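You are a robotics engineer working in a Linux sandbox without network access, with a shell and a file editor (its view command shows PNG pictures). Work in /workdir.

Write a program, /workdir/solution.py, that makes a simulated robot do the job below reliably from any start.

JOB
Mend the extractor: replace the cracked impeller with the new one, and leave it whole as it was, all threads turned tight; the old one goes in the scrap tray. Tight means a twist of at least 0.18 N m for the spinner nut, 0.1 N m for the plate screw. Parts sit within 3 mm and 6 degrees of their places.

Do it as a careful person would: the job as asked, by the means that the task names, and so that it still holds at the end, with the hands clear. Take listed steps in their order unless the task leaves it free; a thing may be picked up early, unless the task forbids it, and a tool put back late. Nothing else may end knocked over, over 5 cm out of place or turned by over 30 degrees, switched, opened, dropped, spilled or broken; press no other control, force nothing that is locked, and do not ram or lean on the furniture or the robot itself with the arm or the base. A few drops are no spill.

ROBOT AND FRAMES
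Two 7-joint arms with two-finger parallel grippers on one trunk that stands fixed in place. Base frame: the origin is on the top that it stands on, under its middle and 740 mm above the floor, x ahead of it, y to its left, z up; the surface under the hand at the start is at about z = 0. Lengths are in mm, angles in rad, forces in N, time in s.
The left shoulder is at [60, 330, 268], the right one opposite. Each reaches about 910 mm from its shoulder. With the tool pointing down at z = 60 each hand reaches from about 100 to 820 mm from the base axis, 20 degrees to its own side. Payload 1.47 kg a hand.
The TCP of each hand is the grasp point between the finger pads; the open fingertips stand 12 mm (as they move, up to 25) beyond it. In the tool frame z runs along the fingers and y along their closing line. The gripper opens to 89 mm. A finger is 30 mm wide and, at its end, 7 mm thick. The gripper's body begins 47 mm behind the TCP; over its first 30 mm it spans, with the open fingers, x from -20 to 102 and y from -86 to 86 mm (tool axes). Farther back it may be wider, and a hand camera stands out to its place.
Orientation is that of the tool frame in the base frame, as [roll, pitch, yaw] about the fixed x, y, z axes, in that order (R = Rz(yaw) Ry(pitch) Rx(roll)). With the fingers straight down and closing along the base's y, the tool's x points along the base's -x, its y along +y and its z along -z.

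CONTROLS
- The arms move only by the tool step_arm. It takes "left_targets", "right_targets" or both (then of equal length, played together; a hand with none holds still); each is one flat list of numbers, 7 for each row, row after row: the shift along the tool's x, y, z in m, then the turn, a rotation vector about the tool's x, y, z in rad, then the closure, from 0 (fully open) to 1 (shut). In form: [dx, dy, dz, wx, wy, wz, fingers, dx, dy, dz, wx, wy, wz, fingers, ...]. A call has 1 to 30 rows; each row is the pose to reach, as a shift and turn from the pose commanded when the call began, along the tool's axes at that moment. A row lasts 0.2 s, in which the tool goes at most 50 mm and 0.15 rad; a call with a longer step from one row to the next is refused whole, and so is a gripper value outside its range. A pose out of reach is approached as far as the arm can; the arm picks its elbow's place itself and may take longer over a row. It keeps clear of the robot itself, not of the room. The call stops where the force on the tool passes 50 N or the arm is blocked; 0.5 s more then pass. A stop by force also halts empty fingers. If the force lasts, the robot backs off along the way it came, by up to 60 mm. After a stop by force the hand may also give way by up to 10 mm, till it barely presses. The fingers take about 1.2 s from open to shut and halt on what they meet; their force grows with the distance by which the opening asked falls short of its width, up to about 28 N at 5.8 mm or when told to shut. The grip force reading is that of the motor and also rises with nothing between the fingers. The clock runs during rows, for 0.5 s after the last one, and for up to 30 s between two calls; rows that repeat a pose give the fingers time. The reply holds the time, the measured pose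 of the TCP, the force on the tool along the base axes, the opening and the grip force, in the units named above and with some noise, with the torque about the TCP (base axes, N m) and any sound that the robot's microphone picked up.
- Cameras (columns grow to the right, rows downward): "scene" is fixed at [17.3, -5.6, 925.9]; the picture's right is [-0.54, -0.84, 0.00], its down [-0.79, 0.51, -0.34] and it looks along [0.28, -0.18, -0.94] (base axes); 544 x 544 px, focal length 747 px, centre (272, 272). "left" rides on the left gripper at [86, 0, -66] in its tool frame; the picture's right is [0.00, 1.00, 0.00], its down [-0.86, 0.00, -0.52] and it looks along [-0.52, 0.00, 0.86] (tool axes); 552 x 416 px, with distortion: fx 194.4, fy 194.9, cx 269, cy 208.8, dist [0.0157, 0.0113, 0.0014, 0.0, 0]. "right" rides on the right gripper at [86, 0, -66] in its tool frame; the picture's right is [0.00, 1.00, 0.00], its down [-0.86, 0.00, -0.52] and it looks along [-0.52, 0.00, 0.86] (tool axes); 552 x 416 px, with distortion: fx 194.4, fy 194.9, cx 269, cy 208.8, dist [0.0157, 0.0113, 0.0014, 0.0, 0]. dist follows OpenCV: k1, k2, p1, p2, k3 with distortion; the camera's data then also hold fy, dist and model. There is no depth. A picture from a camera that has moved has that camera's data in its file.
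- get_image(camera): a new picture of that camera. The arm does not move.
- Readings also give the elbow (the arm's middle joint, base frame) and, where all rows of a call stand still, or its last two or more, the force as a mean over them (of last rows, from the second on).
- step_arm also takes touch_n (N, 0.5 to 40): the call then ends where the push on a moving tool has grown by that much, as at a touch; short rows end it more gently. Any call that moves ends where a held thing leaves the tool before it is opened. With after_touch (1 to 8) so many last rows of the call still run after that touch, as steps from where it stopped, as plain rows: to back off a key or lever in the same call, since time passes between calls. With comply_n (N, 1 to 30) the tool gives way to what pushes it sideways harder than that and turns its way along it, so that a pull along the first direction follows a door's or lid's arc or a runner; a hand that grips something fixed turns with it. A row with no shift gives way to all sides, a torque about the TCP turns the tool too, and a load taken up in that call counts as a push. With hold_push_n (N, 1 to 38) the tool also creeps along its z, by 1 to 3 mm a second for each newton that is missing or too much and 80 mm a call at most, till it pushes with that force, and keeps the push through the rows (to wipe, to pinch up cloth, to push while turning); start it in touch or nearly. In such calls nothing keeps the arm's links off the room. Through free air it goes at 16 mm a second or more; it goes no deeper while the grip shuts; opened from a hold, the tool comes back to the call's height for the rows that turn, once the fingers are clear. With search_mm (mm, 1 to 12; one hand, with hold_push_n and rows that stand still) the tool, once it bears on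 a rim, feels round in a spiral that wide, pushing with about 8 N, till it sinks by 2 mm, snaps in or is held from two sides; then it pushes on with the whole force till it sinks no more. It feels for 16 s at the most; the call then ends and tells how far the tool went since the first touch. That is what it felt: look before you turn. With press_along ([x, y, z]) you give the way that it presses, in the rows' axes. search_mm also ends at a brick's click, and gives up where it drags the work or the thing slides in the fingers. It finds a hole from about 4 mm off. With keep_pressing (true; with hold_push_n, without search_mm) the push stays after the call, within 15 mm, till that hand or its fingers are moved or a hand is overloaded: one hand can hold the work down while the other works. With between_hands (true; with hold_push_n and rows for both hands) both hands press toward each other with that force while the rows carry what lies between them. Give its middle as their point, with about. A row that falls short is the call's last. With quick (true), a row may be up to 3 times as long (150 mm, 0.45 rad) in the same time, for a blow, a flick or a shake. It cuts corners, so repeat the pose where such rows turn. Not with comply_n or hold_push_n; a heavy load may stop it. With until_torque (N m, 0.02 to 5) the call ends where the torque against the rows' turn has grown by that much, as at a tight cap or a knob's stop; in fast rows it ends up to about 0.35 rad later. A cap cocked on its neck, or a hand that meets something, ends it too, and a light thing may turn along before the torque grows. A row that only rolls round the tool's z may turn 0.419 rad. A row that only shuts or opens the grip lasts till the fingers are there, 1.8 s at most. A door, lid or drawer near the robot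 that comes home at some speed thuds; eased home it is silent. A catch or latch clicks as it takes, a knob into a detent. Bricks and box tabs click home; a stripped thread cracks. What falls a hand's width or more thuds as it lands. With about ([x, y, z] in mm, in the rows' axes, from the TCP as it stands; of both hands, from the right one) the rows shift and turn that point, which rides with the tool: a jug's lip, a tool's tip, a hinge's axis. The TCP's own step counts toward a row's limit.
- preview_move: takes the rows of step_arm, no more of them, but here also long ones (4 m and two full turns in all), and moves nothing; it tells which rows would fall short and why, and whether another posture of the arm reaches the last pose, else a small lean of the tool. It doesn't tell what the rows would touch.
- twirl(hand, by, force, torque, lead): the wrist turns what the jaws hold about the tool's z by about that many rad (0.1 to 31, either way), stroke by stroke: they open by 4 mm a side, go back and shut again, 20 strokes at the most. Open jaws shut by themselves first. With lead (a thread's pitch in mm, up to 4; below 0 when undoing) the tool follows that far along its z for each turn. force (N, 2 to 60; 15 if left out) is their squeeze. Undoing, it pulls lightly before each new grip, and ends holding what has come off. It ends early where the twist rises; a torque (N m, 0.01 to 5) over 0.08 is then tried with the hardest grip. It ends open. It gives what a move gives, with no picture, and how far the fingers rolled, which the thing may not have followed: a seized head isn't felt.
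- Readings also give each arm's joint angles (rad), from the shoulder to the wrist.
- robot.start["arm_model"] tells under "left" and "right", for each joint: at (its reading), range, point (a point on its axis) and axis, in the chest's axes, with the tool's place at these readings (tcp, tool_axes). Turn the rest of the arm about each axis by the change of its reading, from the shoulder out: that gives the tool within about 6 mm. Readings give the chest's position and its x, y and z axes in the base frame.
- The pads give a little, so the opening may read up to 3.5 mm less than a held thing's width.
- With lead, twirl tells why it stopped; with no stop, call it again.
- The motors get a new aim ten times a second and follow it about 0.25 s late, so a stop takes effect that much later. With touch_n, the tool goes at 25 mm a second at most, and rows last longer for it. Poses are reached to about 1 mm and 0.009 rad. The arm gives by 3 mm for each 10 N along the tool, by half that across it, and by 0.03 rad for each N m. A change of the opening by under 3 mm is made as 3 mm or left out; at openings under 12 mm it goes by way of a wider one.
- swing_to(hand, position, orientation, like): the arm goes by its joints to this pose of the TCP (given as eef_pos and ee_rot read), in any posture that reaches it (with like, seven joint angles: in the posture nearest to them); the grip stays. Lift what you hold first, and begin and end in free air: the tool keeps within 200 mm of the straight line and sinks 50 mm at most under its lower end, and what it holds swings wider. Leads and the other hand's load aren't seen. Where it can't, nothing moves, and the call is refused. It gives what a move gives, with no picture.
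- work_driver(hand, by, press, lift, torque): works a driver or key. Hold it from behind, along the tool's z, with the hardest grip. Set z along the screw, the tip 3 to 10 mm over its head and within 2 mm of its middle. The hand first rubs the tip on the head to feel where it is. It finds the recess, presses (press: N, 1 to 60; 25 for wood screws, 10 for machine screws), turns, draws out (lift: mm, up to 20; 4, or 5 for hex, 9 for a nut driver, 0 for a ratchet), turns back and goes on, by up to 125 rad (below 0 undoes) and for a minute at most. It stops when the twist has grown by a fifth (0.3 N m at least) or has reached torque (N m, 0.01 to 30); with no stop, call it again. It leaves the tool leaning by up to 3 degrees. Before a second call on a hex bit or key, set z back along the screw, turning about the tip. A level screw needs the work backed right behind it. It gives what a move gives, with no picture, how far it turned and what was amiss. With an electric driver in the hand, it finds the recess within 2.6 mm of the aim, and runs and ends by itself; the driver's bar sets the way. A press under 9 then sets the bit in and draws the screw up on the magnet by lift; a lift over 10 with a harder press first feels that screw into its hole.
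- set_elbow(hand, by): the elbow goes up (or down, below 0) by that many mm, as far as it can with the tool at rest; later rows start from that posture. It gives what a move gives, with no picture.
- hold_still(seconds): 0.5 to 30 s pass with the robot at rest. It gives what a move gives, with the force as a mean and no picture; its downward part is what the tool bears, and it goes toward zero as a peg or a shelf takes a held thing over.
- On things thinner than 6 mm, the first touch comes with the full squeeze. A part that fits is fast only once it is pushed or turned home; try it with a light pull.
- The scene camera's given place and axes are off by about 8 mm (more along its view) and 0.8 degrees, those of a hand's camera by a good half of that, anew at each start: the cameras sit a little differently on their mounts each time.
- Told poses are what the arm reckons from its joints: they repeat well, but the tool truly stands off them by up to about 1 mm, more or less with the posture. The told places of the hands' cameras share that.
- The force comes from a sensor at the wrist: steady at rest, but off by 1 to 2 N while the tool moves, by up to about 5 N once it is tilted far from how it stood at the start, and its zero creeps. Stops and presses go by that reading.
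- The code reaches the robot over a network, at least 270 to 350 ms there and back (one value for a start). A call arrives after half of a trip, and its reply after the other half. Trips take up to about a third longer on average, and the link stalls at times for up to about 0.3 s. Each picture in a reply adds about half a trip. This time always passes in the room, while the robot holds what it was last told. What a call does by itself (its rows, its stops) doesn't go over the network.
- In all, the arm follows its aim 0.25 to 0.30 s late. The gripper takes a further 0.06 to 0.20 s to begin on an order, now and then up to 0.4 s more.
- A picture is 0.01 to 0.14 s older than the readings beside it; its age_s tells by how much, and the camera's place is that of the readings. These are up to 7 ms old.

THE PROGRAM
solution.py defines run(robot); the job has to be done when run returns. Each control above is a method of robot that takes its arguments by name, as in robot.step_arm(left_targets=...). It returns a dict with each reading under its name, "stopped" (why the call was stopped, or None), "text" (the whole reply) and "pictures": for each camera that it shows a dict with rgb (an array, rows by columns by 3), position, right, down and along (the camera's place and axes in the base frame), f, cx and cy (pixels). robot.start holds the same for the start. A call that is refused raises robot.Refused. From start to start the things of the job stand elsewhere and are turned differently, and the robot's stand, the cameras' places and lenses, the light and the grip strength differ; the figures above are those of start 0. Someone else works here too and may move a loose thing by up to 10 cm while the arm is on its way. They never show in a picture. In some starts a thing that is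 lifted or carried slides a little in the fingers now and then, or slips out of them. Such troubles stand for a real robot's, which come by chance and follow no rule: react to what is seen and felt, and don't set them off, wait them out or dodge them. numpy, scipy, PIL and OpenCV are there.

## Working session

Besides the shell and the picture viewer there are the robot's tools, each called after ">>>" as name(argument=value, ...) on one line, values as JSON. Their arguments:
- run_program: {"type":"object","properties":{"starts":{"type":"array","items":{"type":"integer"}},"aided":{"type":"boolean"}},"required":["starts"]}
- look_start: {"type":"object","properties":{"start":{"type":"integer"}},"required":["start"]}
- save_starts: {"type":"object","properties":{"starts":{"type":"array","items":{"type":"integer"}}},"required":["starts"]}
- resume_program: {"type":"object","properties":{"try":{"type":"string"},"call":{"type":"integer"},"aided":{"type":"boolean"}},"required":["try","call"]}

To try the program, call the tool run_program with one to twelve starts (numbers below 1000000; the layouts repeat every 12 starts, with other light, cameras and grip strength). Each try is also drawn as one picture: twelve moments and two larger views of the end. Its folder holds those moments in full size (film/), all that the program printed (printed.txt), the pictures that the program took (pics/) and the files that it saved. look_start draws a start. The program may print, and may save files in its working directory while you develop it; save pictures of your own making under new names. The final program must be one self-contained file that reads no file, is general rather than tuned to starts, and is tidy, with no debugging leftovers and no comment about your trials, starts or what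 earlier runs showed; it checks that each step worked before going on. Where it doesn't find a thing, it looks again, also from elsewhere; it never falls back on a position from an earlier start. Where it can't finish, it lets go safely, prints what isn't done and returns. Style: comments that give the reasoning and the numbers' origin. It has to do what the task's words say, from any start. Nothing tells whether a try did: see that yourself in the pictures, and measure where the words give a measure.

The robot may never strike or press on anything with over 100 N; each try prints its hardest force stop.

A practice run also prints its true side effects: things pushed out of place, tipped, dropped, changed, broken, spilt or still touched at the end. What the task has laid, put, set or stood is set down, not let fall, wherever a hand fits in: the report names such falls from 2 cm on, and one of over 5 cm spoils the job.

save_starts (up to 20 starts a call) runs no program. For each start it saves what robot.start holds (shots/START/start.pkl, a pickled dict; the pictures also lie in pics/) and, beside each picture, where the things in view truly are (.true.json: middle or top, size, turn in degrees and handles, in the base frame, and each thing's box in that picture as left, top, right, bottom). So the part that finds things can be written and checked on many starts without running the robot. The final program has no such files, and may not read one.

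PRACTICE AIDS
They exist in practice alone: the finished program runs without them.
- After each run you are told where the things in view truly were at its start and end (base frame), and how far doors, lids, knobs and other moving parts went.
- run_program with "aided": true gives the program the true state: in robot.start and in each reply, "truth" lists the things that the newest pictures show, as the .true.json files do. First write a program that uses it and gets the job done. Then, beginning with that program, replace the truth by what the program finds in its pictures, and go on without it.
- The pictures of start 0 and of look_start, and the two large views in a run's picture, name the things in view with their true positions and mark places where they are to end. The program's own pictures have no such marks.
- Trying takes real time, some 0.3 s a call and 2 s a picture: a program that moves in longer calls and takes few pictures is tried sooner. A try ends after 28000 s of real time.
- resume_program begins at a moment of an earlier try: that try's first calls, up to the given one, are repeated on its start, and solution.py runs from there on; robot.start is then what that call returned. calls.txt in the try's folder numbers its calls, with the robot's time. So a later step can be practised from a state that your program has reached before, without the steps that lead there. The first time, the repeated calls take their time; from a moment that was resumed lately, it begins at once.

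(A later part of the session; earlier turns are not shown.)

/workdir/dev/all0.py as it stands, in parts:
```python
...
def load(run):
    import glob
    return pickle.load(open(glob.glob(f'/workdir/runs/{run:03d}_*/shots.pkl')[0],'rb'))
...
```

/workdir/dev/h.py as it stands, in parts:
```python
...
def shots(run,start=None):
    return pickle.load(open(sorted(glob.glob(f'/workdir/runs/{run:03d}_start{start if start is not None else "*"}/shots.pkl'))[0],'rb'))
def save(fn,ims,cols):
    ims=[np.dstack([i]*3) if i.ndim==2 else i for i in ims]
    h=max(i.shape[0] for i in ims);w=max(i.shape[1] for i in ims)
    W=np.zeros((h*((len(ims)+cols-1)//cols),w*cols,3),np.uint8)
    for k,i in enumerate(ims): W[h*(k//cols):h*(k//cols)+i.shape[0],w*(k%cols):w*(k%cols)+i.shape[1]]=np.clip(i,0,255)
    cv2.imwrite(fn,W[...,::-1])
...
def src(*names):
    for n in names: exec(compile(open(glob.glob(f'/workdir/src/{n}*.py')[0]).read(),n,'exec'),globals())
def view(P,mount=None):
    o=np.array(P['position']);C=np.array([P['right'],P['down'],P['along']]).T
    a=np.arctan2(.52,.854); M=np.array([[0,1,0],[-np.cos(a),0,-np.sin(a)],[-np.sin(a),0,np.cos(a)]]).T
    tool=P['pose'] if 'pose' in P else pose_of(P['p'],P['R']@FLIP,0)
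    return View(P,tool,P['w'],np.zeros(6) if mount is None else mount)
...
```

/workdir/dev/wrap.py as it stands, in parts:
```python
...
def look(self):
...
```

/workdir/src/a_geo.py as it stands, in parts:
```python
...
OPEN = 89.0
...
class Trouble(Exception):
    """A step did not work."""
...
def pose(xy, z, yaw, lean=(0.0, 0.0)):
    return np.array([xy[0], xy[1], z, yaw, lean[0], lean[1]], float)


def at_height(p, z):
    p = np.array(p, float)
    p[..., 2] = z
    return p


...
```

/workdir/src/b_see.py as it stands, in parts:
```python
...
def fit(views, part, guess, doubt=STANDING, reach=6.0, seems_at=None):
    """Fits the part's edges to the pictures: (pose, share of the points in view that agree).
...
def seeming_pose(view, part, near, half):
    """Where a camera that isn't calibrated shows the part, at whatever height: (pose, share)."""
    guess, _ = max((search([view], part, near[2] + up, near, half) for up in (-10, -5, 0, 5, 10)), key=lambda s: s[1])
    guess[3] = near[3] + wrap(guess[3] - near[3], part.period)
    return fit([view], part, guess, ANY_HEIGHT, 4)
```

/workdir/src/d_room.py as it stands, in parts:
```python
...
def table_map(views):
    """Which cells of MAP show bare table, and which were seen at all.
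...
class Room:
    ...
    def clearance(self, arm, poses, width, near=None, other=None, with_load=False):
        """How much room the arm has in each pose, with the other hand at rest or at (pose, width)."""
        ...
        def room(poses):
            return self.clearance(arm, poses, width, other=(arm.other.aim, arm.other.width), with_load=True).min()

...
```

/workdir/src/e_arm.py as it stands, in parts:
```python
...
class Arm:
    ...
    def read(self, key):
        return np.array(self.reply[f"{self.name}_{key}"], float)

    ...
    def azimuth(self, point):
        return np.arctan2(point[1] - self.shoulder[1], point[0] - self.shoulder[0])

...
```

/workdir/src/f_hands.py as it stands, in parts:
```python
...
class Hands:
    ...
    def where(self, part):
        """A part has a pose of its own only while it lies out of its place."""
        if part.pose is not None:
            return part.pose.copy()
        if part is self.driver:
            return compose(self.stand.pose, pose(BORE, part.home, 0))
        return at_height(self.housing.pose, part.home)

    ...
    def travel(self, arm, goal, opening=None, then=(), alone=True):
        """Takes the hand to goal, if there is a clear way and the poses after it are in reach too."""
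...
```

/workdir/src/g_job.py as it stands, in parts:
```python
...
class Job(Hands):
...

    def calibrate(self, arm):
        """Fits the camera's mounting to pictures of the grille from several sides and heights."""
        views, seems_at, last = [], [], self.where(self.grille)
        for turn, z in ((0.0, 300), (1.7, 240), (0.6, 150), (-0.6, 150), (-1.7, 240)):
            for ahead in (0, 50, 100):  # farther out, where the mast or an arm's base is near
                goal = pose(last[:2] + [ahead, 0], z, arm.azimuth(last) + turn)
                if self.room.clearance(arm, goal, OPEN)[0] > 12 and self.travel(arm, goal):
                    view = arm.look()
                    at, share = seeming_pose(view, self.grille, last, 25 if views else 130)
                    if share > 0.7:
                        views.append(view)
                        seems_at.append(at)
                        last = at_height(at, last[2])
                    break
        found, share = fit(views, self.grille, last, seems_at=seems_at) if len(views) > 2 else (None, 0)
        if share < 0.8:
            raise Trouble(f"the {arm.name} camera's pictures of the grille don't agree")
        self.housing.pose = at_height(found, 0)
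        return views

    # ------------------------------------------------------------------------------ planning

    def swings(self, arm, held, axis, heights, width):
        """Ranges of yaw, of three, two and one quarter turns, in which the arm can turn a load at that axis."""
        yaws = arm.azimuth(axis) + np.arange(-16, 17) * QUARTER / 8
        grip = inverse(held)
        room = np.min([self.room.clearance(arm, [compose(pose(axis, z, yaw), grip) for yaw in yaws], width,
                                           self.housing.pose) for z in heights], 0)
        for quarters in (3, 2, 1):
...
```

```bash
cd /workdir; python3 - <<'E'
p='src/g_job.py'; s=open(p).read()
a=s.index('    def calibrate(self'); b=s.index('    # ------------------------------------------------------------------------------ planning')
s=s[:a]+'''    def calibrate(self, arm):
        """Fits the camera's mounting to pictures of the grille from several sides and heights."""
        views, far, seems_at, last = [], [], [], self.where(self.grille)
        for turn, z in ((0.0, 300), (1.7, 240), (0.6, 150), (-0.6, 150), (-1.7, 240)):
            for ahead in (0, 50, 100):  # farther out, where the mast or an arm's base is near
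                goal = pose(last[:2] + [ahead, 0], z, arm.azimuth(last) + turn)
                if self.room.clearance(arm, goal, OPEN)[0] > 12 and self.travel(arm, goal):
                    views.append(arm.look())
                    if z > 200:  # closer up, a camera's error is enough to take one louvre for the next
                        at, share = seeming_pose(views[-1], self.grille, last, 25 if far else 130)
                        if share > 0.8:
                            far.append(views[-1])
                            seems_at.append(at)
                            last = at_height(at, last[2])
                    break
        share = 0
        if len(far) > 1:
            last, _ = fit(far, self.grille, last, seems_at=seems_at)
            last, share = fit(views, self.grille, last, reach=4, seems_at=[last] * len(views))
        if share < 0.8:
            raise Trouble(f"the {arm.name} camera's pictures of the grille don't agree")
        self.housing.pose = at_height(last, 0)
        return views

'''+s[b:]
open(p,'w').write(s)
E
cat > dev/e27.py <<'E'
import sys; sys.path.insert(0,'/workdir/dev')
import h; from h import *
src('a','b','c','d'); globals().update(vars(h))
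M=pickle.load(open('dev/m33.pkl','rb'))
ims=[]
for st in range(24,36):
    S=shots(33,st)[:14]
    V=[view(P,M[st].get(P['cam']) if (st,P['cam'])!=(34,'right') else None) for P in S]
    t,seen=table_map(V)
    im=np.where(t[...,None],[200,160,110],np.where(seen[...,None],[60,60,200],0)).astype(np.uint8)
    ims.append(np.ascontiguousarray(im.transpose(1,0,2)[::-1,::-1]))
save('v1.png',[cv2.resize(cv2.copyMakeBorder(i,2,2,2,2,0,value=(255,255,255)),None,fx=1.3,fy=1.3) for i in ims],4)
E
python3 dev/e27.py
```

```text
(no output)
```

View /workdir/v1.png

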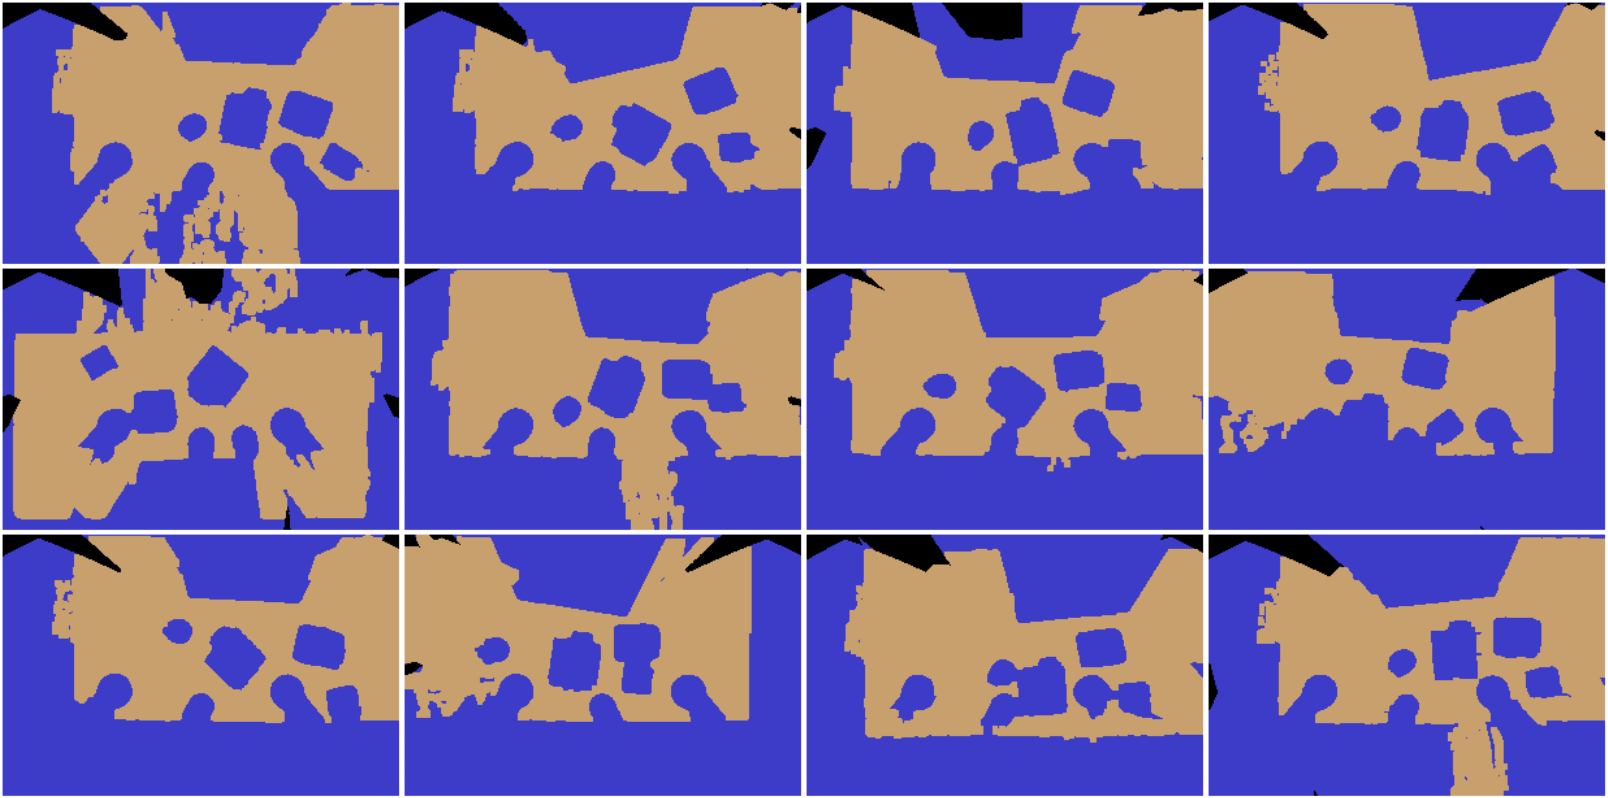

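```bash
cd /workdir && wc -l src/*.py dev/wrap.py dev/h.py && cat build.sh && cat src/a_geo.py src/b_see.py
```

```text
   94 src/a_geo.py
  273 src/b_see.py
   33 src/c_parts.py
  235 src/d_room.py
  145 src/e_arm.py
  212 src/f_hands.py
  529 src/g_job.py
   83 dev/wrap.py
   48 dev/h.py
 1652 total
#!/bin/bash
# build.sh final | build.sh STOP [run start step]
cd /workdir
if [ "$1" = final ]; then cat src/*.py > solution.py; else
cat src/*.py dev/wrap.py > solution.py
echo "STOP = ${1:-99}" >> solution.py
if [ -n "$2" ]; then python3 - "$2" "$3" "$4" >> solution.py <<'P'
import sys,pickle
r,s,k=map(int,sys.argv[1:4]); c,b=pickle.load(open(f'/workdir/runs/{r:03d}_start{s}/snaps.pkl','rb'))[k]
print('RESUME =',(b,k)); print('call',c,file=sys.stderr)
P
else echo "RESUME = None" >> solution.py; fi; fi
python3 -m pyflakes solution.py 2>/dev/null; python3 -c "import ast;ast.parse(open('/workdir/solution.py').read())"
"""Mends the extractor fan: grille, plate screws, plate, spinner nut and cracked impeller come
off, the new impeller goes on, and everything goes back in the reverse order.

Lengths are in mm, angles in rad, forces in N, torques in N m.
A tool pose is [x, y, z, yaw, lean x, lean y]: the fingers point down, the hand's camera stands
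toward the azimuth yaw, and the wrist is then tipped toward (lean x, lean y) by that vector's
length. A thing's pose is [x, y, z, yaw] of the middle of its underside.
"""
from itertools import islice

import cv2
import numpy as np
from scipy import ndimage
from scipy.optimize import least_squares
from scipy.spatial import cKDTree
from scipy.spatial.distance import cdist
from scipy.spatial.transform import Rotation

QUARTER = np.pi / 2
OPEN = 89.0
FLIP = np.diag([1.0, -1.0, -1.0])  # from a pose's axes (z up) to the tool's (z along the fingers)


class Trouble(Exception):
    """A step did not work."""


# ---------------------------------------------------------------------------------- geometry

def wrap(angle, period=2 * np.pi):
    return (angle + period / 2) % period - period / 2


def heading(angle):
    return np.array([np.cos(angle), np.sin(angle)])


def pose(xy, z, yaw, lean=(0.0, 0.0)):
    return np.array([xy[0], xy[1], z, yaw, lean[0], lean[1]], float)


def at_height(p, z):
    p = np.array(p, float)
    p[..., 2] = z
    return p


def tipping(lean):
    """Rotations that tip the vertical toward each lean vector."""
    flat = np.reshape(lean, (-1, 2))
    turns = Rotation.from_rotvec(np.c_[-flat[:, 1], flat[:, 0], np.zeros(len(flat))])
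    return turns.as_matrix().reshape(np.shape(lean)[:-1] + (3, 3))


def frame(p):
    """The axes of one pose or many, as columns, with z up."""
    c, s = np.cos(p[..., 3]), np.sin(p[..., 3])
    o = np.zeros_like(c)
    return tipping(p[..., 4:6]) @ np.stack([c, -s, o, s, c, o, o, o, o + 1], -1).reshape(c.shape + (3, 3))


def pose_of(position, axes, near_yaw):
    """The pose with these axes; of the yaws a full turn apart, the one nearest near_yaw."""
    lean = axes[:2, 2] / np.sinc(np.arccos(np.clip(axes[2, 2], -1, 1)) / np.pi)
    x = tipping(lean).T @ axes[:, 0]
    return pose(position, position[2], near_yaw + wrap(np.arctan2(x[1], x[0]) - near_yaw), lean)


def place(p, points):
    """Points given in the axes of pose p, in the base frame."""
    return p[:3] + np.asarray(points, float) @ frame(p).T


def compose(a, b):
    """Pose b, given in the axes of pose a, in the base frame."""
    return pose_of(place(a, b[:3]), frame(a) @ frame(b), a[3] + b[3])


def inverse(p):
    return pose_of(-p[:3] @ frame(p), frame(p).T, -p[3])


def line(a, b, step=30.0, turn=0.13):
    """Poses from a (left out) to b, at most step mm and turn rad apart."""
    d = b - a
    n = max(1, np.linalg.norm(d[:3]) / step, np.linalg.norm(d[3:]) / turn)
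    n = int(np.ceil(n - 1e-9))
    return a + d * np.arange(1, n + 1)[:, None] / n


def polyline(points, step=30.0, turn=0.13):
    return np.vstack([line(a, b, step, turn) for a, b in zip(points[:-1], points[1:])])


# ---------------------------------------------------------------------------------- the parts

class Edge:
    """Points on a visible edge of a part, with their outward normals, in the part's axes.

    With a width it is a bright strip of that width, else a step down in the colour channel.
    Where the camera stands outside a side wall, the outline runs along the wall's foot instead.
    """

    def __init__(self, outline, channel, width=0.0, foot=None):
        self.points, self.normals = outline
        self.channel, self.width = channel, width
        self.foot = None if foot is None else foot[0]


def square(half, z, count=12):
    t, one = np.linspace(-0.85, 0.85, count), np.ones(count)
    unit = np.vstack([np.c_[one, t], np.c_[t, one], np.c_[-one, t], np.c_[t, -one]])
    return np.c_[unit * half, np.full(4 * count, z)], np.c_[np.trunc(unit), np.zeros(4 * count)]


def ring(radius, z, centre=(0.0, 0.0), count=36):
    normals = np.c_[heading(np.arange(count) * 2 * np.pi / count).T, np.zeros(count)]
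    return normals * radius + [centre[0], centre[1], z], normals


def mirrored(points, normal):
    """These points and their mirror images across the x axis, all with one normal."""
    points, normals = np.array(points, float), np.tile(np.array(normal, float), (len(points), 1))
    return np.vstack([points, points * [1, -1, 1]]), np.vstack([normals, normals * [1, -1, 1]])


class Part:
    """A thing's shape and, once it is known, its pose.

    half, height: the box around it, with more boxes (x, y, half x, half y, top) in extra;
    period: the turn after which its edges look the same (0: round);
    grip: height of the TCP over its underside, the hand's turn, the part's width there, and the
    opening to come in with; home: the height of its underside in the fan.
    """

    def __init__(self, name, half, height, period, edges, grip=(0, 0, 0, 0), home=0.0, extra=()):
        self.name, self.half, self.height = name, np.broadcast_to(half, 2), height
        self.period, self.edges, self.home = period, edges, home
        self.grip_height, self.grip_turn, self.grip_width, self.opening = grip
        self.boxes = [(0, 0, *self.half, height), *extra]
        outline = square(self.half, 0, 8)[0] if period else ring(self.half[0], 0, count=12)[0]
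        corners = [(x, y, 0) for x in (-self.half[0], self.half[0]) for y in (-self.half[1], self.half[1])]
        self.outline = np.vstack([outline, corners]) if period else outline
        self.play = np.array([5, 1, 3, 0.02, 0.06, 0.005])  # how far it may lie off in the fingers
        self.pose = None


# ---------------------------------------------------------------------------------- pictures

# Mixes of red, green and blue in which each part stands out from the table and its neighbours.
CHANNELS = {"white": (0.1, 0.4, 0.5), "dark": (-0.4, -0.4, -0.2), "red": (1.0, -1.0, 0.0),
            "green": (-0.6, 1.0, 0.0), "blue": (-1.0, 0.2, 0.8), "wood": (0.25, 0.75, -1.0)}


def finger_reach(width):
    """How far the fingertips stand beyond the TCP: they swing on 52 mm links."""
    return np.sqrt(52.0 ** 2 - ((width - 20) / 2) ** 2) - 26.75


class View:
    """One picture of a hand camera. mount is that camera's shared, calibrated mounting error."""

    def __init__(self, picture, tool, width, mount):
        self.rgb = picture["rgb"].astype(np.float32)
        self.told_origin = np.array(picture["position"], float)
        self.told_axes = np.array([picture["right"], picture["down"], picture["along"]], float).T
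        self.focal = np.array([picture["f"], picture.get("fy", picture["f"])])
        self.centre = np.array([picture["cx"], picture["cy"]])
        self.dist = np.array(picture.get("dist", np.zeros(5)), float)
        self.tool, self.mount, self.planes = tool, mount, {}

        # The fingers, their links and the gripper's body (from 27 mm behind the TCP) hide the rest.
        clear = np.ones(self.rgb.shape[:2], np.uint8)
        inner, tip = width / 2 - 1, -finger_reach(width) - 1
        for side in (-1, 1):
            for outline in (((inner, tip), (inner + 9, tip), (inner, 25), (inner + 17, 25)),
                            ((inner, 8), (inner + 26, 8), (inner - 8, 45), (inner + 50, 45))):
                corners = [(x, side * y, z) for x in (-17, 17) for y, z in outline]
                pixels = self.project(place(tool, corners), np.zeros(6))
                cv2.fillConvexPoly(clear, cv2.convexHull(pixels.astype(np.int32)), 0)
        clear[int(self.project(place(tool, (0, 0, 38)), np.zeros(6))[1]):] = 0
        self.clear = cv2.erode(clear, np.ones((11, 11), np.uint8), borderValue=0)

    def hide(self, points):
        """Leaves out what lies behind the hull of these points."""
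        hull = cv2.convexHull(self.project(points).astype(np.int32))
        cv2.fillConvexPoly(self.clear, hull, 0)
        cv2.polylines(self.clear, [hull], True, 0, 11)

    def camera(self, mount=None):
        mount = self.mount if mount is None else mount
        return (self.told_origin + self.told_axes @ mount[:3],
                self.told_axes @ Rotation.from_rotvec(mount[3:]).as_matrix())

    def project(self, points, mount=None):
        origin, axes = self.camera(mount)
        c = (np.asarray(points) - origin) @ axes
        depth = np.maximum(c[..., 2], 0.3 * np.abs(c[..., :2]).max(-1) + 1e-6)  # keeps what is behind outside
        x, y = c[..., 0] / depth, c[..., 1] / depth
        k1, k2, p1, p2, k3 = self.dist
        r2 = x * x + y * y
        gain = 1 + r2 * (k1 + r2 * (k2 + r2 * k3))
        return self.centre + self.focal * np.stack([x * gain + 2 * p1 * x * y + p2 * (r2 + 2 * x * x),
                                                    y * gain + 2 * p2 * x * y + p1 * (r2 + 2 * y * y)], -1)

    def plane(self, channel):
        if channel not in self.planes:
            self.planes[channel] = self.rgb @ np.float32(CHANNELS[channel])
        return self.planes[channel]

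    def sample(self, image, pixels):
        pixels = np.asarray(pixels, np.float32)
        flat = pixels.reshape(-1, pixels.shape[-2], 2)
        return cv2.remap(image, flat, None, cv2.INTER_LINEAR).reshape(pixels.shape[:-1] + image.shape[2:])

    def sees(self, pixels):
        return self.sample(self.clear, pixels) > 0

    def trace(self, edge, points, normals, reach):
        """Seeks the edge within reach pixels across each expected point.

        Returns the pixels found, the directions sought in, which were in view and which showed it.
        """
        pixels = self.project(points)
        along = self.project(points + np.cross(normals, [0, 0, 1])) - pixels
        along /= np.linalg.norm(along, axis=1, keepdims=True) + 1e-9
        across = along[:, ::-1] * [1, -1]
        scale = np.sum((self.project(points + normals) - pixels) * across, 1)
        across *= np.sign(scale)[:, None]
        steps = np.arange(-reach, reach + 0.1, 0.25)

        def drop(offset):
            def profile(shift):
                spots = pixels[:, None] + (steps + (offset + shift)[:, None])[..., None] * across[:, None]
                return sum(self.sample(self.plane(edge.channel), spots + a * along[:, None]) for a in (-1.5, 0, 1.5))
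            return (profile(-0.75) - profile(0.75)) / 3

        half = edge.width * np.abs(scale) / 2
        strength = np.maximum(drop(half), 0)
        if edge.width:
            strength = np.sqrt(strength * np.maximum(-drop(-half), 0))
        strength = ndimage.gaussian_filter1d(strength, 2, axis=1, mode="nearest")
        best = strength.argmax(1)
        inside = np.clip(best, 1, len(steps) - 2)
        before, peak, after = (strength[np.arange(len(points)), inside + k] for k in (-1, 0, 1))
        fine = np.clip((before - after) / (2 * (before - 2 * peak + after) - 1e-6), -1, 1)
        found = pixels + (steps[inside] + 0.25 * fine)[:, None] * across
        visible = self.sees(pixels)
        return found, across, visible, visible & (best == inside) & (peak > 5)  # 5: above the grain


def grid(centre, half, cell, z):
    """A level grid of points; rows run along y, columns along x."""
    half = np.broadcast_to(half, 2)
    x, y = (centre[k] + cell * np.arange(-(half[k] // cell), half[k] // cell + 1) for k in (0, 1))
    return np.stack(np.broadcast_arrays(x[None], y[:, None], float(z)), -1)


def stencil(edge_list, yaw, cell):
    """What the edges look like from straight above: +1 on their bright side, -1 on the dark one."""
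    band = 2.5 * cell
    size = int((max(np.linalg.norm(e.points[:, :2], axis=1).max() + e.width for e in edge_list) + band) / cell) + 1
    spots = grid((0, 0), size * cell, cell, 0) @ frame(pose((0, 0), 0, yaw))
    image = np.zeros(spots.shape[:2], np.float32)
    for edge in edge_list:
        apart, nearest = cKDTree(edge.points[:, :2]).query(spots[..., :2])
        out = np.sum((spots - edge.points[nearest]) * edge.normals[nearest], -1)
        if edge.width:
            out = np.abs(out) - edge.width / 2
        spacing = np.linalg.norm(edge.points[1] - edge.points[0])
        near = (np.abs(out) < band) & (apart < band + edge.width / 2 + spacing / 2)
        image[near] = np.clip(-2 * out[near] / cell, -1, 1)
    used = image != 0
    image[used] -= image[used].mean()
    return image / np.linalg.norm(image), used.astype(np.float32)


def search(views, part, z, centre, half):
    """The best match for a part that stands at height z, within half of centre: (pose, score).

    Each picture is laid flat at the height of the part's first edge and correlated with the
    stencil. Only a real part lies at the same place in all of them; the leaflet's prints do not.
    """
    level = part.edges[0].points[0, 2]
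    edge_list = [e for e in part.edges if abs(e.points[0, 2] - level) < 3]
    cell = float(np.clip(part.half[0] / 18, 1, 2.5 if len(edge_list) > 1 or part.edges[0].width else 4))
    spots = grid(centre, np.add(half, 1.5 * part.half[0]), cell, z + level)
    yaws = np.arange(0, part.period, 0.06) if part.period else [0.0]
    stencils = [stencil(edge_list, yaw, cell) for yaw in yaws]
    used = np.max([u for _, u in stencils], 0)
    scores, turns = [], []
    for view in views:
        pixels = view.project(spots)
        seen = view.sees(pixels)
        flat = view.sample(view.plane(edge_list[0].channel), pixels)
        flat = np.where(seen, flat - np.median(flat[seen]) if seen.any() else 0, 0).astype(np.float32)
        mean, power = (cv2.filter2D(f, -1, used / used.sum()) for f in (flat, flat * flat))
        spread = np.sqrt(np.maximum(power - mean * mean, 0) + 10 ** 2)  # 10: less is no contrast
        match = np.array([cv2.filter2D(flat, -1, s) / np.sqrt(u.sum()) for s, u in stencils]) / spread
        scores.append(match.max(0))
        turns.append(match.argmax(0))
    # Uncalibrated cameras are off by up to 12 mm each.
    slack = np.ones((2 * int(12 / cell) + 1,) * 2, np.uint8)
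    scores = np.array(scores) * np.all(np.abs(spots[..., :2] - centre[:2]) <= half, -1)
    votes = sum(cv2.dilate(np.maximum(s, 0) ** 3, slack) for s in scores)
    scores *= cv2.dilate(np.uint8(votes >= votes.max()), slack)
    k, row, column = np.unravel_index(scores.argmax(), scores.shape)
    return pose(spots[row, column], z, yaws[turns[k][row, column]]), float(scores[k, row, column])


# How far each of a pose's six numbers may be off before a fit (0: it is taken as known).
STANDING = np.array([20, 20, 0, 0.3, 0, 0])
ANY_HEIGHT = np.array([20, 20, 20, 0.3, 0, 0])
MOUNTING = np.array([5, 5, 5, 0.01, 0.01, 0.01])  # as far as the cameras are said to be off


def fit(views, part, guess, doubt=STANDING, reach=6.0, seems_at=None):
    """Fits the part's edges to the pictures: (pose, share of the points in view that agree).

    doubt is given in the guess's own axes, reach in pixels. Given the pose at which the part
    seems to be in each picture, the mounting error of their camera is fitted too, and stored.
    """
    calibrate = seems_at is not None
    doubt = np.r_[doubt * [1, 1, 1, part.period > 0, 1, 1], MOUNTING * calibrate]
    free = doubt > 0
    now = np.r_[np.zeros(6), views[0].mount]
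    axes = frame(guess)
    least = 0.3 * sum(len(edge.points) for edge in part.edges)  # a few points prove nothing

    def misses(values):
        trial = now.copy()
        trial[free] = values
        return np.concatenate([
            np.sum((view.project(guess[:3] + place(trial, points) @ axes.T, trial[6:] if calibrate else None)
                    - found) * across, 1) for view, points, found, across in matches])

    for pixels in (reach, max(0.6 * reach, 3), 3, 2.5):
        matches, in_view = [], 0
        for view, at in zip(views, seems_at or [compose(guess, now[:6])] * len(views)):
            eye = (view.camera()[0] - at[:3]) @ frame(at)
            rows = []
            for edge in part.edges:
                points = edge.points
                if edge.foot is not None:
                    outside = np.sum((eye - points) * edge.normals, 1) > 0
                    points = np.where(outside[:, None], edge.foot, points)
                found, across, visible, good = view.trace(edge, place(at, points), edge.normals @ frame(at).T, pixels)
                rows.append((points[good], found[good], across[good]))
                in_view += visible.sum()
            matches.append((view, *map(np.vstack, zip(*rows))))
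        if sum(len(m[1]) for m in matches) < 8:
            return guess.copy(), 0.0
        now[free] = least_squares(lambda v: np.r_[misses(v), v / doubt[free]], now[free], f_scale=pixels / 6,
                                  loss="soft_l1" if seems_at else "cauchy", x_scale=doubt[free], max_nfev=15).x
        seems_at = None
        if calibrate:
            views[0].mount[:] = now[6:]
    return compose(guess, now[:6]), float(np.sum(np.abs(misses(now[free])) < 1.2) / max(in_view, least))


def seeming_pose(view, part, near, half):
    """Where a camera that isn't calibrated shows the part, at whatever height: (pose, share)."""
    guess, _ = max((search([view], part, near[2] + up, near, half) for up in (-10, -5, 0, 5, 10)), key=lambda s: s[1])
    guess[3] = near[3] + wrap(guess[3] - near[3], part.period)
    return fit([view], part, guess, ANY_HEIGHT, 4)
```

```bash
cd /workdir && cat src/c_parts.py src/d_room.py
```

```text
# Measures of the extractor and its driver, taken from close pictures and by touch.
PLATE_TOP, SHAFT_TOP, RIM, SPOUT_TOP, POST_TOP, TRAY_FLOOR = 56.0, 54.0, 62.0, 52.0, 85.0, 4.0
SPOUT = (22.0, 97.0, 35.0, 17.0, SPOUT_TOP)  # on the housing's +y side
SCREWS = ((61.2, 0.0), (-61.2, 0.0))
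SCREW_IN, SCREW_OUT = 57.0, 63.0  # height of the driver's tip in a screw that is tight or free
SCREW_RECESS, SCREW_PITCH = 3.0, 1.0
NUT_PITCH, NUT_TURNS = 1.25, 6.4
BORE = (-33.0, 27.5)  # the driver's place in its stand


def make_parts():
    louvres = [Edge(square(half, 15.8), "white", 6.0) for half in (63.05, 51.7, 40.3, 29.1)]
    # The driver's edges are those of its red cap and collar, on the flat (+x) that faces the camera.
    handle = [Edge(mirrored([(15.6, y, 189.4) for y in (5.5, 7, 8.5)], (1, 0, 0)), "red"),
              Edge(mirrored([(10.3, y, 125.2) for y in (1, 3, 5)], (-1, 0, 0)), "red"),
              Edge(mirrored([(9.0, y, 103.0) for y in (1, 2.5, 4)], (1, 0, 0)), "red"),
              Edge(mirrored([(x, 14.8, 197.0) for x in (2, 5, 8)], (0, 1, 0)), "red"),
              Edge(mirrored([(3.0, 11.9, z) for z in (108, 112)], (0, 1, 0)), "red")]
    return [
        Part("housing", 80, RIM, QUARTER, [Edge(square(78, RIM, 20), "white", 4.0)], extra=[SPOUT]),
        Part("grille", 80, 32, QUARTER, louvres + [Edge(square(21, 31, 6), "white")], (43, 0, 42, 62), 57.7),
        Part("plate", 75.5, 15, QUARTER, [Edge(square(75.5, 4, 20), "blue", foot=square(75.5, 0, 20))],
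             (20.5, QUARTER / 2, 82, OPEN), 52.0),
        Part("nut", 14, 20, 0, [Edge(ring(13, 17), "red", foot=ring(14, 0))], (30, 0, 27.6, 44), 42.0),
        Part("old impeller", 44, 34, 0, [Edge(ring(39.75, 34), "white", 8.5)], (38, 0, 23.3, 38), 12.0),
        Part("new impeller", 44, 34, 0, [Edge(ring(39.75, 34), "green", 8.5)], (38, 0, 23.3, 38), 12.0),
        Part("tray", (75, 65), 30, np.pi, [Edge(square((75, 65), 30), "red", foot=square((72, 62), 0))]),
        Part("stand", (55, 47.5), 32, np.pi, [Edge(square((55, 47.5), 12), "wood", foot=square((55, 47.5), 0))],
             extra=[(*BORE, 18, 18, POST_TOP)]),
        Part("driver", 17, 205, QUARTER, handle, (172, 0, 29.6, 55), 12.0),
    ]


# ---------------------------------------------------------------------------------- the room

MAP = grid((160, 0), (500, 760), 5, 0)  # all of the table that a hand can reach
EASEL = (210.0, 193.0, 265.0)  # the leaflet's easel: half width, depth, height


def table_map(views):
    """Which cells of MAP show bare table, and which were seen at all.

    The table's colour is the commonest one ahead of the robot. Ratios of colours stay the same
    in shadow, and tell it from the floor's lighter wood, the stand and everything white.
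    """
    ahead = (MAP[..., 0] > 100) & (MAP[..., 0] < 340) & (np.abs(MAP[..., 1]) < 450)
    bare, seen = np.zeros(MAP.shape[:2]), np.zeros(MAP.shape[:2])
    for view in views:
        pixels = view.project(MAP)
        visible = view.sees(pixels)
        log = np.log(view.sample(cv2.GaussianBlur(view.rgb, (0, 0), 1.2), pixels) + 5)
        colour = np.stack([log[..., 0] - log[..., 1], log[..., 1] - log[..., 2], log[..., 1]], -1)
        off = colour - np.median(colour[visible & ahead], 0)
        bare += visible & np.all(np.abs(off - [0.01, 0.01, -0.3]) < [0.055, 0.08, 0.75], -1)
        seen += visible
    table = ndimage.binary_opening(bare >= np.maximum(0.3 * seen, 1), np.ones((4, 4)))
    labels, _ = ndimage.label(table)
    return np.isin(labels, labels[ahead & table]), seen > 0


def find_easel(table, seen):
    """The middle of the easel's front foot, with yaw pointing to its back, and the match's score.

    In the table map it is the one straight-edged blank of its width with table on three sides.
    """
    signs = np.where(table, -1, 1).astype(np.float32) * seen
    spots = grid((0, 0), 260, 5, 0)
    best = (0.0, None)
    for yaw in np.arange(0, 2 * np.pi, 0.04):
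        x, y = np.moveaxis(np.abs((spots @ frame(pose((0, 0), 0, yaw)))[..., :2] - [40, 0]), -1, 0)
        inside = (x < 40) & (y < EASEL[0])
        front = ~inside & (y < EASEL[0]) & (x < 70) & (spots[..., :2] @ heading(yaw) < 0)
        ends = (x < 40) & (y >= EASEL[0]) & (y < EASEL[0] + 40)
        shape = inside / inside.sum() - 0.6 * front / front.sum() - 0.4 * ends / ends.sum()
        match = cv2.filter2D(signs, -1, shape.astype(np.float32) / 2, borderType=cv2.BORDER_CONSTANT)
        cell = np.unravel_index(match.argmax(), match.shape)
        if match[cell] > best[0]:
            best = (float(match[cell]), pose(MAP[cell], 0, yaw))
    return best[1], best[0]


def find_stand(views, stand):
    """The stand's pose, and in how many pictures the driver shows in it.

    The driver is the one upright thing that is red at its cap, dark below and red again at its
    collar. The stand's base then lies on that side of it where the pictures show most wood.
    """
    votes = 0
    for view in views:
        pixels = [view.project(MAP + [0, 0, z]) for z in (205, 160, 124)]
        cap, shank, collar = (view.sample(view.plane("red"), p) for p in pixels)
        dark = 110 + view.sample(view.plane("dark"), pixels[1])
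        likeness = np.min([cap / 70, collar / 50, dark / 30, (30 - shank) / 20], 0).clip(0, 1) * view.sees(pixels[0])
        votes += cv2.blur(cv2.dilate(cv2.blur(np.float32(likeness), (3, 3)), np.ones((4, 4), np.uint8)), (4, 4))
    bore = MAP[np.unravel_index(votes.argmax(), votes.shape)]
    base = grid((0, 0), stand.half - 5, 8, 12).reshape(-1, 3)

    def wood(at):
        pixels = [(view, view.project(place(at, base))) for view in views]
        return np.mean(np.concatenate([[0]] + [view.sample(view.plane("wood"), p)[view.sees(p)] for view, p in pixels]))

    poses = [compose(pose(bore, 0, yaw), pose(np.negative(BORE), 0, 0)) for yaw in np.arange(-np.pi, np.pi, 0.1)]
    return max(poses, key=wood), float(votes.max())


def find_spout(views, at):
    """Of the four quarter turns of the fan's pose, the one that puts the spout where the pictures show it."""
    x, y, half_x, half_y, top = SPOUT
    spots = grid((x, y + 8), (half_x + 14, half_y + 6), 3, top).reshape(-1, 3)
    out = np.max(np.abs(spots[:, :2] - [x, y]) - [half_x, half_y], 1)

    def contrast(turned):
        gains = [0]
        for view in views:
            pixels = view.project(place(turned, spots))
            white, seen = view.sample(view.plane("white"), pixels), view.sees(pixels)
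            if seen.mean() > 0.8:
                gains.append(white[seen & (out < -4)].mean() - white[seen & (out > 4)].mean())
        return np.mean(gains)

    return max((at + [0, 0, 0, k * QUARTER, 0, 0] for k in range(4)), key=contrast)


def hand_balls(width):
    """Balls (x, y, height over the TCP, radius) that fill the hand, its camera and the wrist."""
    side, tip = width / 2, 15 - finger_reach(width)
    return np.array([(0, s * y, z, r) for s in (-1, 1) for y, z, r in
                     ((side, tip, 15), (side + 8, 22, 16), (side + 22, 47, 22), (34, 85, 32))]
                    + [(0, 0, 78, 42), (0, 0, 125, 48), (0, 0, 175, 48), (0, 0, 235, 52),
                       (86, 0, 70, 22), (60, 0, 108, 18)], float)


def arm_balls(arm, poses, width):
    """Centres (pose, ball, xyz) and radii of balls on the hand and the forearm, and the arm's slack.

    The slack is how far each pose lies inside the arm's range, in mm or the like. The wrist
    stands 247 over the TCP and 76 toward the shoulder; upper arm and forearm are 298 and 351
    long, and the elbow's stop keeps the wrist 100 from the shoulder.
    """
    axes, hand = frame(poses), hand_balls(width)
    up = axes[..., 2]
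    wrist = poses[:, :3] + 247 * up
    out = (wrist - arm.shoulder) * [1, 1, 0]
    radius = np.linalg.norm(out, axis=1)
    out /= radius[:, None] + 1e-9
    azimuth = np.arctan2(out[:, 1], out[:, 0])
    wrist -= 76 * (out - np.sum(out * up, 1, keepdims=True) * up)
    offset = wrist - arm.shoulder
    span = np.linalg.norm(offset, axis=1)
    rise = (np.arctan2(offset[:, 2], np.sum(offset * out, 1))
            + np.arccos(np.clip((298 ** 2 + span ** 2 - 351 ** 2) / (2 * 298 * span), -1, 1)))
    elbow = arm.shoulder + 298 * (np.cos(rise)[:, None] * out + np.sin(rise)[:, None] * [0, 0, 1])
    forearm = wrist[:, None] + np.linspace(0, 1, 5)[:, None] * (elbow - wrist)[:, None]
    centres = np.concatenate([poses[:, None, :3] + hand[:, :3] @ axes.transpose(0, 2, 1), forearm], 1)
    twist = np.abs(poses[:, 3] - azimuth)
    slack = np.min([640 - span, span - 98, radius - 90, 100 * (3.3 - twist), 100 * (2.7 - np.abs(azimuth))], 0)
    return centres, np.r_[hand[:, 3], np.full(5, 58.0)], slack


def rod_distance(points, a, b):
    a, along = np.array(a, float), np.subtract(b, a)
    t = np.clip((points - a) @ along / (along @ along), 0, 1)
    return np.linalg.norm(points - a - t[..., None] * along, axis=-1)


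class Room:
    """Everything that a hand or its load must keep clear of."""

    def __init__(self, arms, parts):
        self.arms, self.parts = arms, parts
        self.easel = self.table = None
        self.sides = (-np.inf, np.inf)

    def survey(self, views):
        """Maps the table's top and the easel, once the parts are known."""
        self.easel, self.sides = None, (-np.inf, np.inf)
        self.table, seen = table_map(views)
        easel, score = find_easel(self.table, seen & (self.distance(MAP) > 20))
        self.easel = easel if score > 0.72 else None
        across = MAP[self.table.sum(1) > 30, 0, 1]
        self.sides = across.min(), across.max()

    def on_table(self, points, near):
        """Whether the points lie on bare table, or on what the fan at near hides of it."""
        cells = np.clip(np.round((points[:, :2] - MAP[0, 0, :2]) / 5).astype(int), 0, np.array(MAP.shape[1::-1]) - 1)
        return np.all(self.table[cells[:, 1], cells[:, 0]] | (np.linalg.norm(points[:, :2] - near[:2], axis=1) < 135))

    def distance(self, points, near=None):
        """From points to the nearest fixture or part, but for held parts and those stacked at near."""
        gaps = []
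        boxes = [(pose((0, 0), 0, 0), (-22, 0, 84, 45, 112))]  # the foot and plate of the robot's mast
        for part in self.parts:
            held = any(arm.load is part for arm in self.arms)
            if part.pose is not None and not held and (near is None or np.hypot(*(part.pose - near)[:2]) > 30):
                boxes += [(part.pose, box) for box in part.boxes]
        for at, (x, y, half_x, half_y, top) in boxes:
            flat = points[..., :2] - at[:2]
            out = np.stack([np.abs(flat @ heading(at[3]) - x) - half_x,
                            np.abs(flat @ heading(at[3] + QUARTER) - y) - half_y, points[..., 2] - at[2] - top])
            gaps.append(np.linalg.norm(np.maximum(out, 0), axis=0) + np.minimum(out.max(0), 0))
        if self.easel is not None:
            half, depth, height = EASEL
            flat = points[..., :2] - self.easel[:2]
            back, aside = flat @ heading(self.easel[3]), flat @ heading(self.easel[3] + QUARTER)
            over = (points[..., 2] * depth - back * height) / np.hypot(depth, height)
            gaps.append(np.max([np.abs(aside) - half, over, -back, points[..., 2] - height], 0) - 5)
        gaps.append(rod_distance(points, (0, 0, 100), (-150, 0, 800)) - 24)  # the mast's pole
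        gaps += [rod_distance(points, arm.shoulder * [1, 1, 0], arm.shoulder + [0, 0, 20]) - 66 for arm in self.arms]
        gaps += [points[..., 1] - self.sides[0], self.sides[1] - points[..., 1]]  # a wall may stand there
        return np.min(gaps, 0)

    def clearance(self, arm, poses, width, near=None, other=None, with_load=False):
        """How much room the arm has in each pose, with the other hand at rest or at (pose, width)."""
        poses = np.atleast_2d(poses)
        centres, radii, slack = arm_balls(arm, poses, width)
        if with_load and arm.load is not None:
            outline = place(arm.held, arm.load.outline)
            centres = np.concatenate([poses[:, None, :3] + outline @ frame(poses).transpose(0, 2, 1), centres], 1)
            radii = np.r_[np.zeros(len(outline)), radii]
        other_pose, other_width = other or (arm.other.rest, OPEN)
        theirs, sizes, _ = arm_balls(arm.other, other_pose[None], other_width)
        # Its upper arm starts from a link that stands out toward the robot's middle.
        link = arm.other.shoulder + [*(80 * heading(arm.other.azimuth(other_pose) - arm.other.side * QUARTER)), 5]
        theirs = np.vstack([theirs[0], np.linspace(link, theirs[0, -1], 4)])
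        between = cdist(centres.reshape(-1, 3), theirs) - np.r_[sizes, np.full(4, 60)]
        gaps = np.minimum(self.distance(centres, near), between.min(1).reshape(centres.shape[:2])) - radii
        return np.minimum(gaps.min(1), slack)

    def routes(self, arm, goal, width):
        """Clear ways to the goal as lists of corners, the quickest first; low ones for a load."""
        def room(poses):
            return self.clearance(arm, poses, width, other=(arm.other.aim, arm.other.width), with_load=True).min()

        start = arm.aim
        margin = min(12.0, room([start, goal]) - 1)
        top = max(start[2], goal[2])
        levels = [top] + [z for z in np.arange(100, 420, 40.0) if z > top + 10]
        ways = [[start, goal], [start, at_height(start, goal[2]), goal], [start, at_height(goal, start[2]), goal]]
        widest = max(abs(start[1]), abs(goal[1]), 330)
        for z in levels:
            ends = at_height(start, z), at_height(goal, z)
            ways.append([start, *ends, goal])
            for x in (150, 230, 310, 390):
                for y in np.arange(-480.0, 481, 80):
                    if abs(y) <= widest:
                        for yaw in ((start[3] + goal[3]) / 2, arm.azimuth((x, y))):
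                            ways.append([start, ends[0], pose((x, y), z, yaw), ends[1], goal])

        def cost(way):
            steps = np.diff(way, axis=0)
            rows = np.maximum(np.linalg.norm(steps[:, :3], axis=1) / 40, np.linalg.norm(steps[:, 3:], axis=1) / 0.14)
            return np.sum(rows + 1.5 * (rows > 0)) + (way[1][2] / 15 if arm.load is not None and len(way) > 3 else 0)

        for way in sorted(ways, key=cost):
            if room(way) >= margin and room(polyline(way, 15, 0.15)) >= margin:
                yield way

    def free_spots(self, arm, part, near):
        """Places on bare table for the part, within easy reach of the arm, nearest to near first."""
        size = np.linalg.norm(part.outline, axis=1).max()
        room = ndimage.distance_transform_edt(np.pad(self.table, 1))[1:-1, 1:-1][::4, ::4] * 5
        spots = MAP[::4, ::4]
        room = np.minimum(room, self.distance(spots))
        reach = np.linalg.norm(spots[..., :2] - arm.shoulder[:2], axis=-1)
        spots = spots[(room > max(size + 10, 60)) & (reach > 220) & (reach < 620) & (spots[..., 0] > 80)]
        return spots[np.argsort(np.linalg.norm(spots[:, :2] - near[:2], axis=1))]
```

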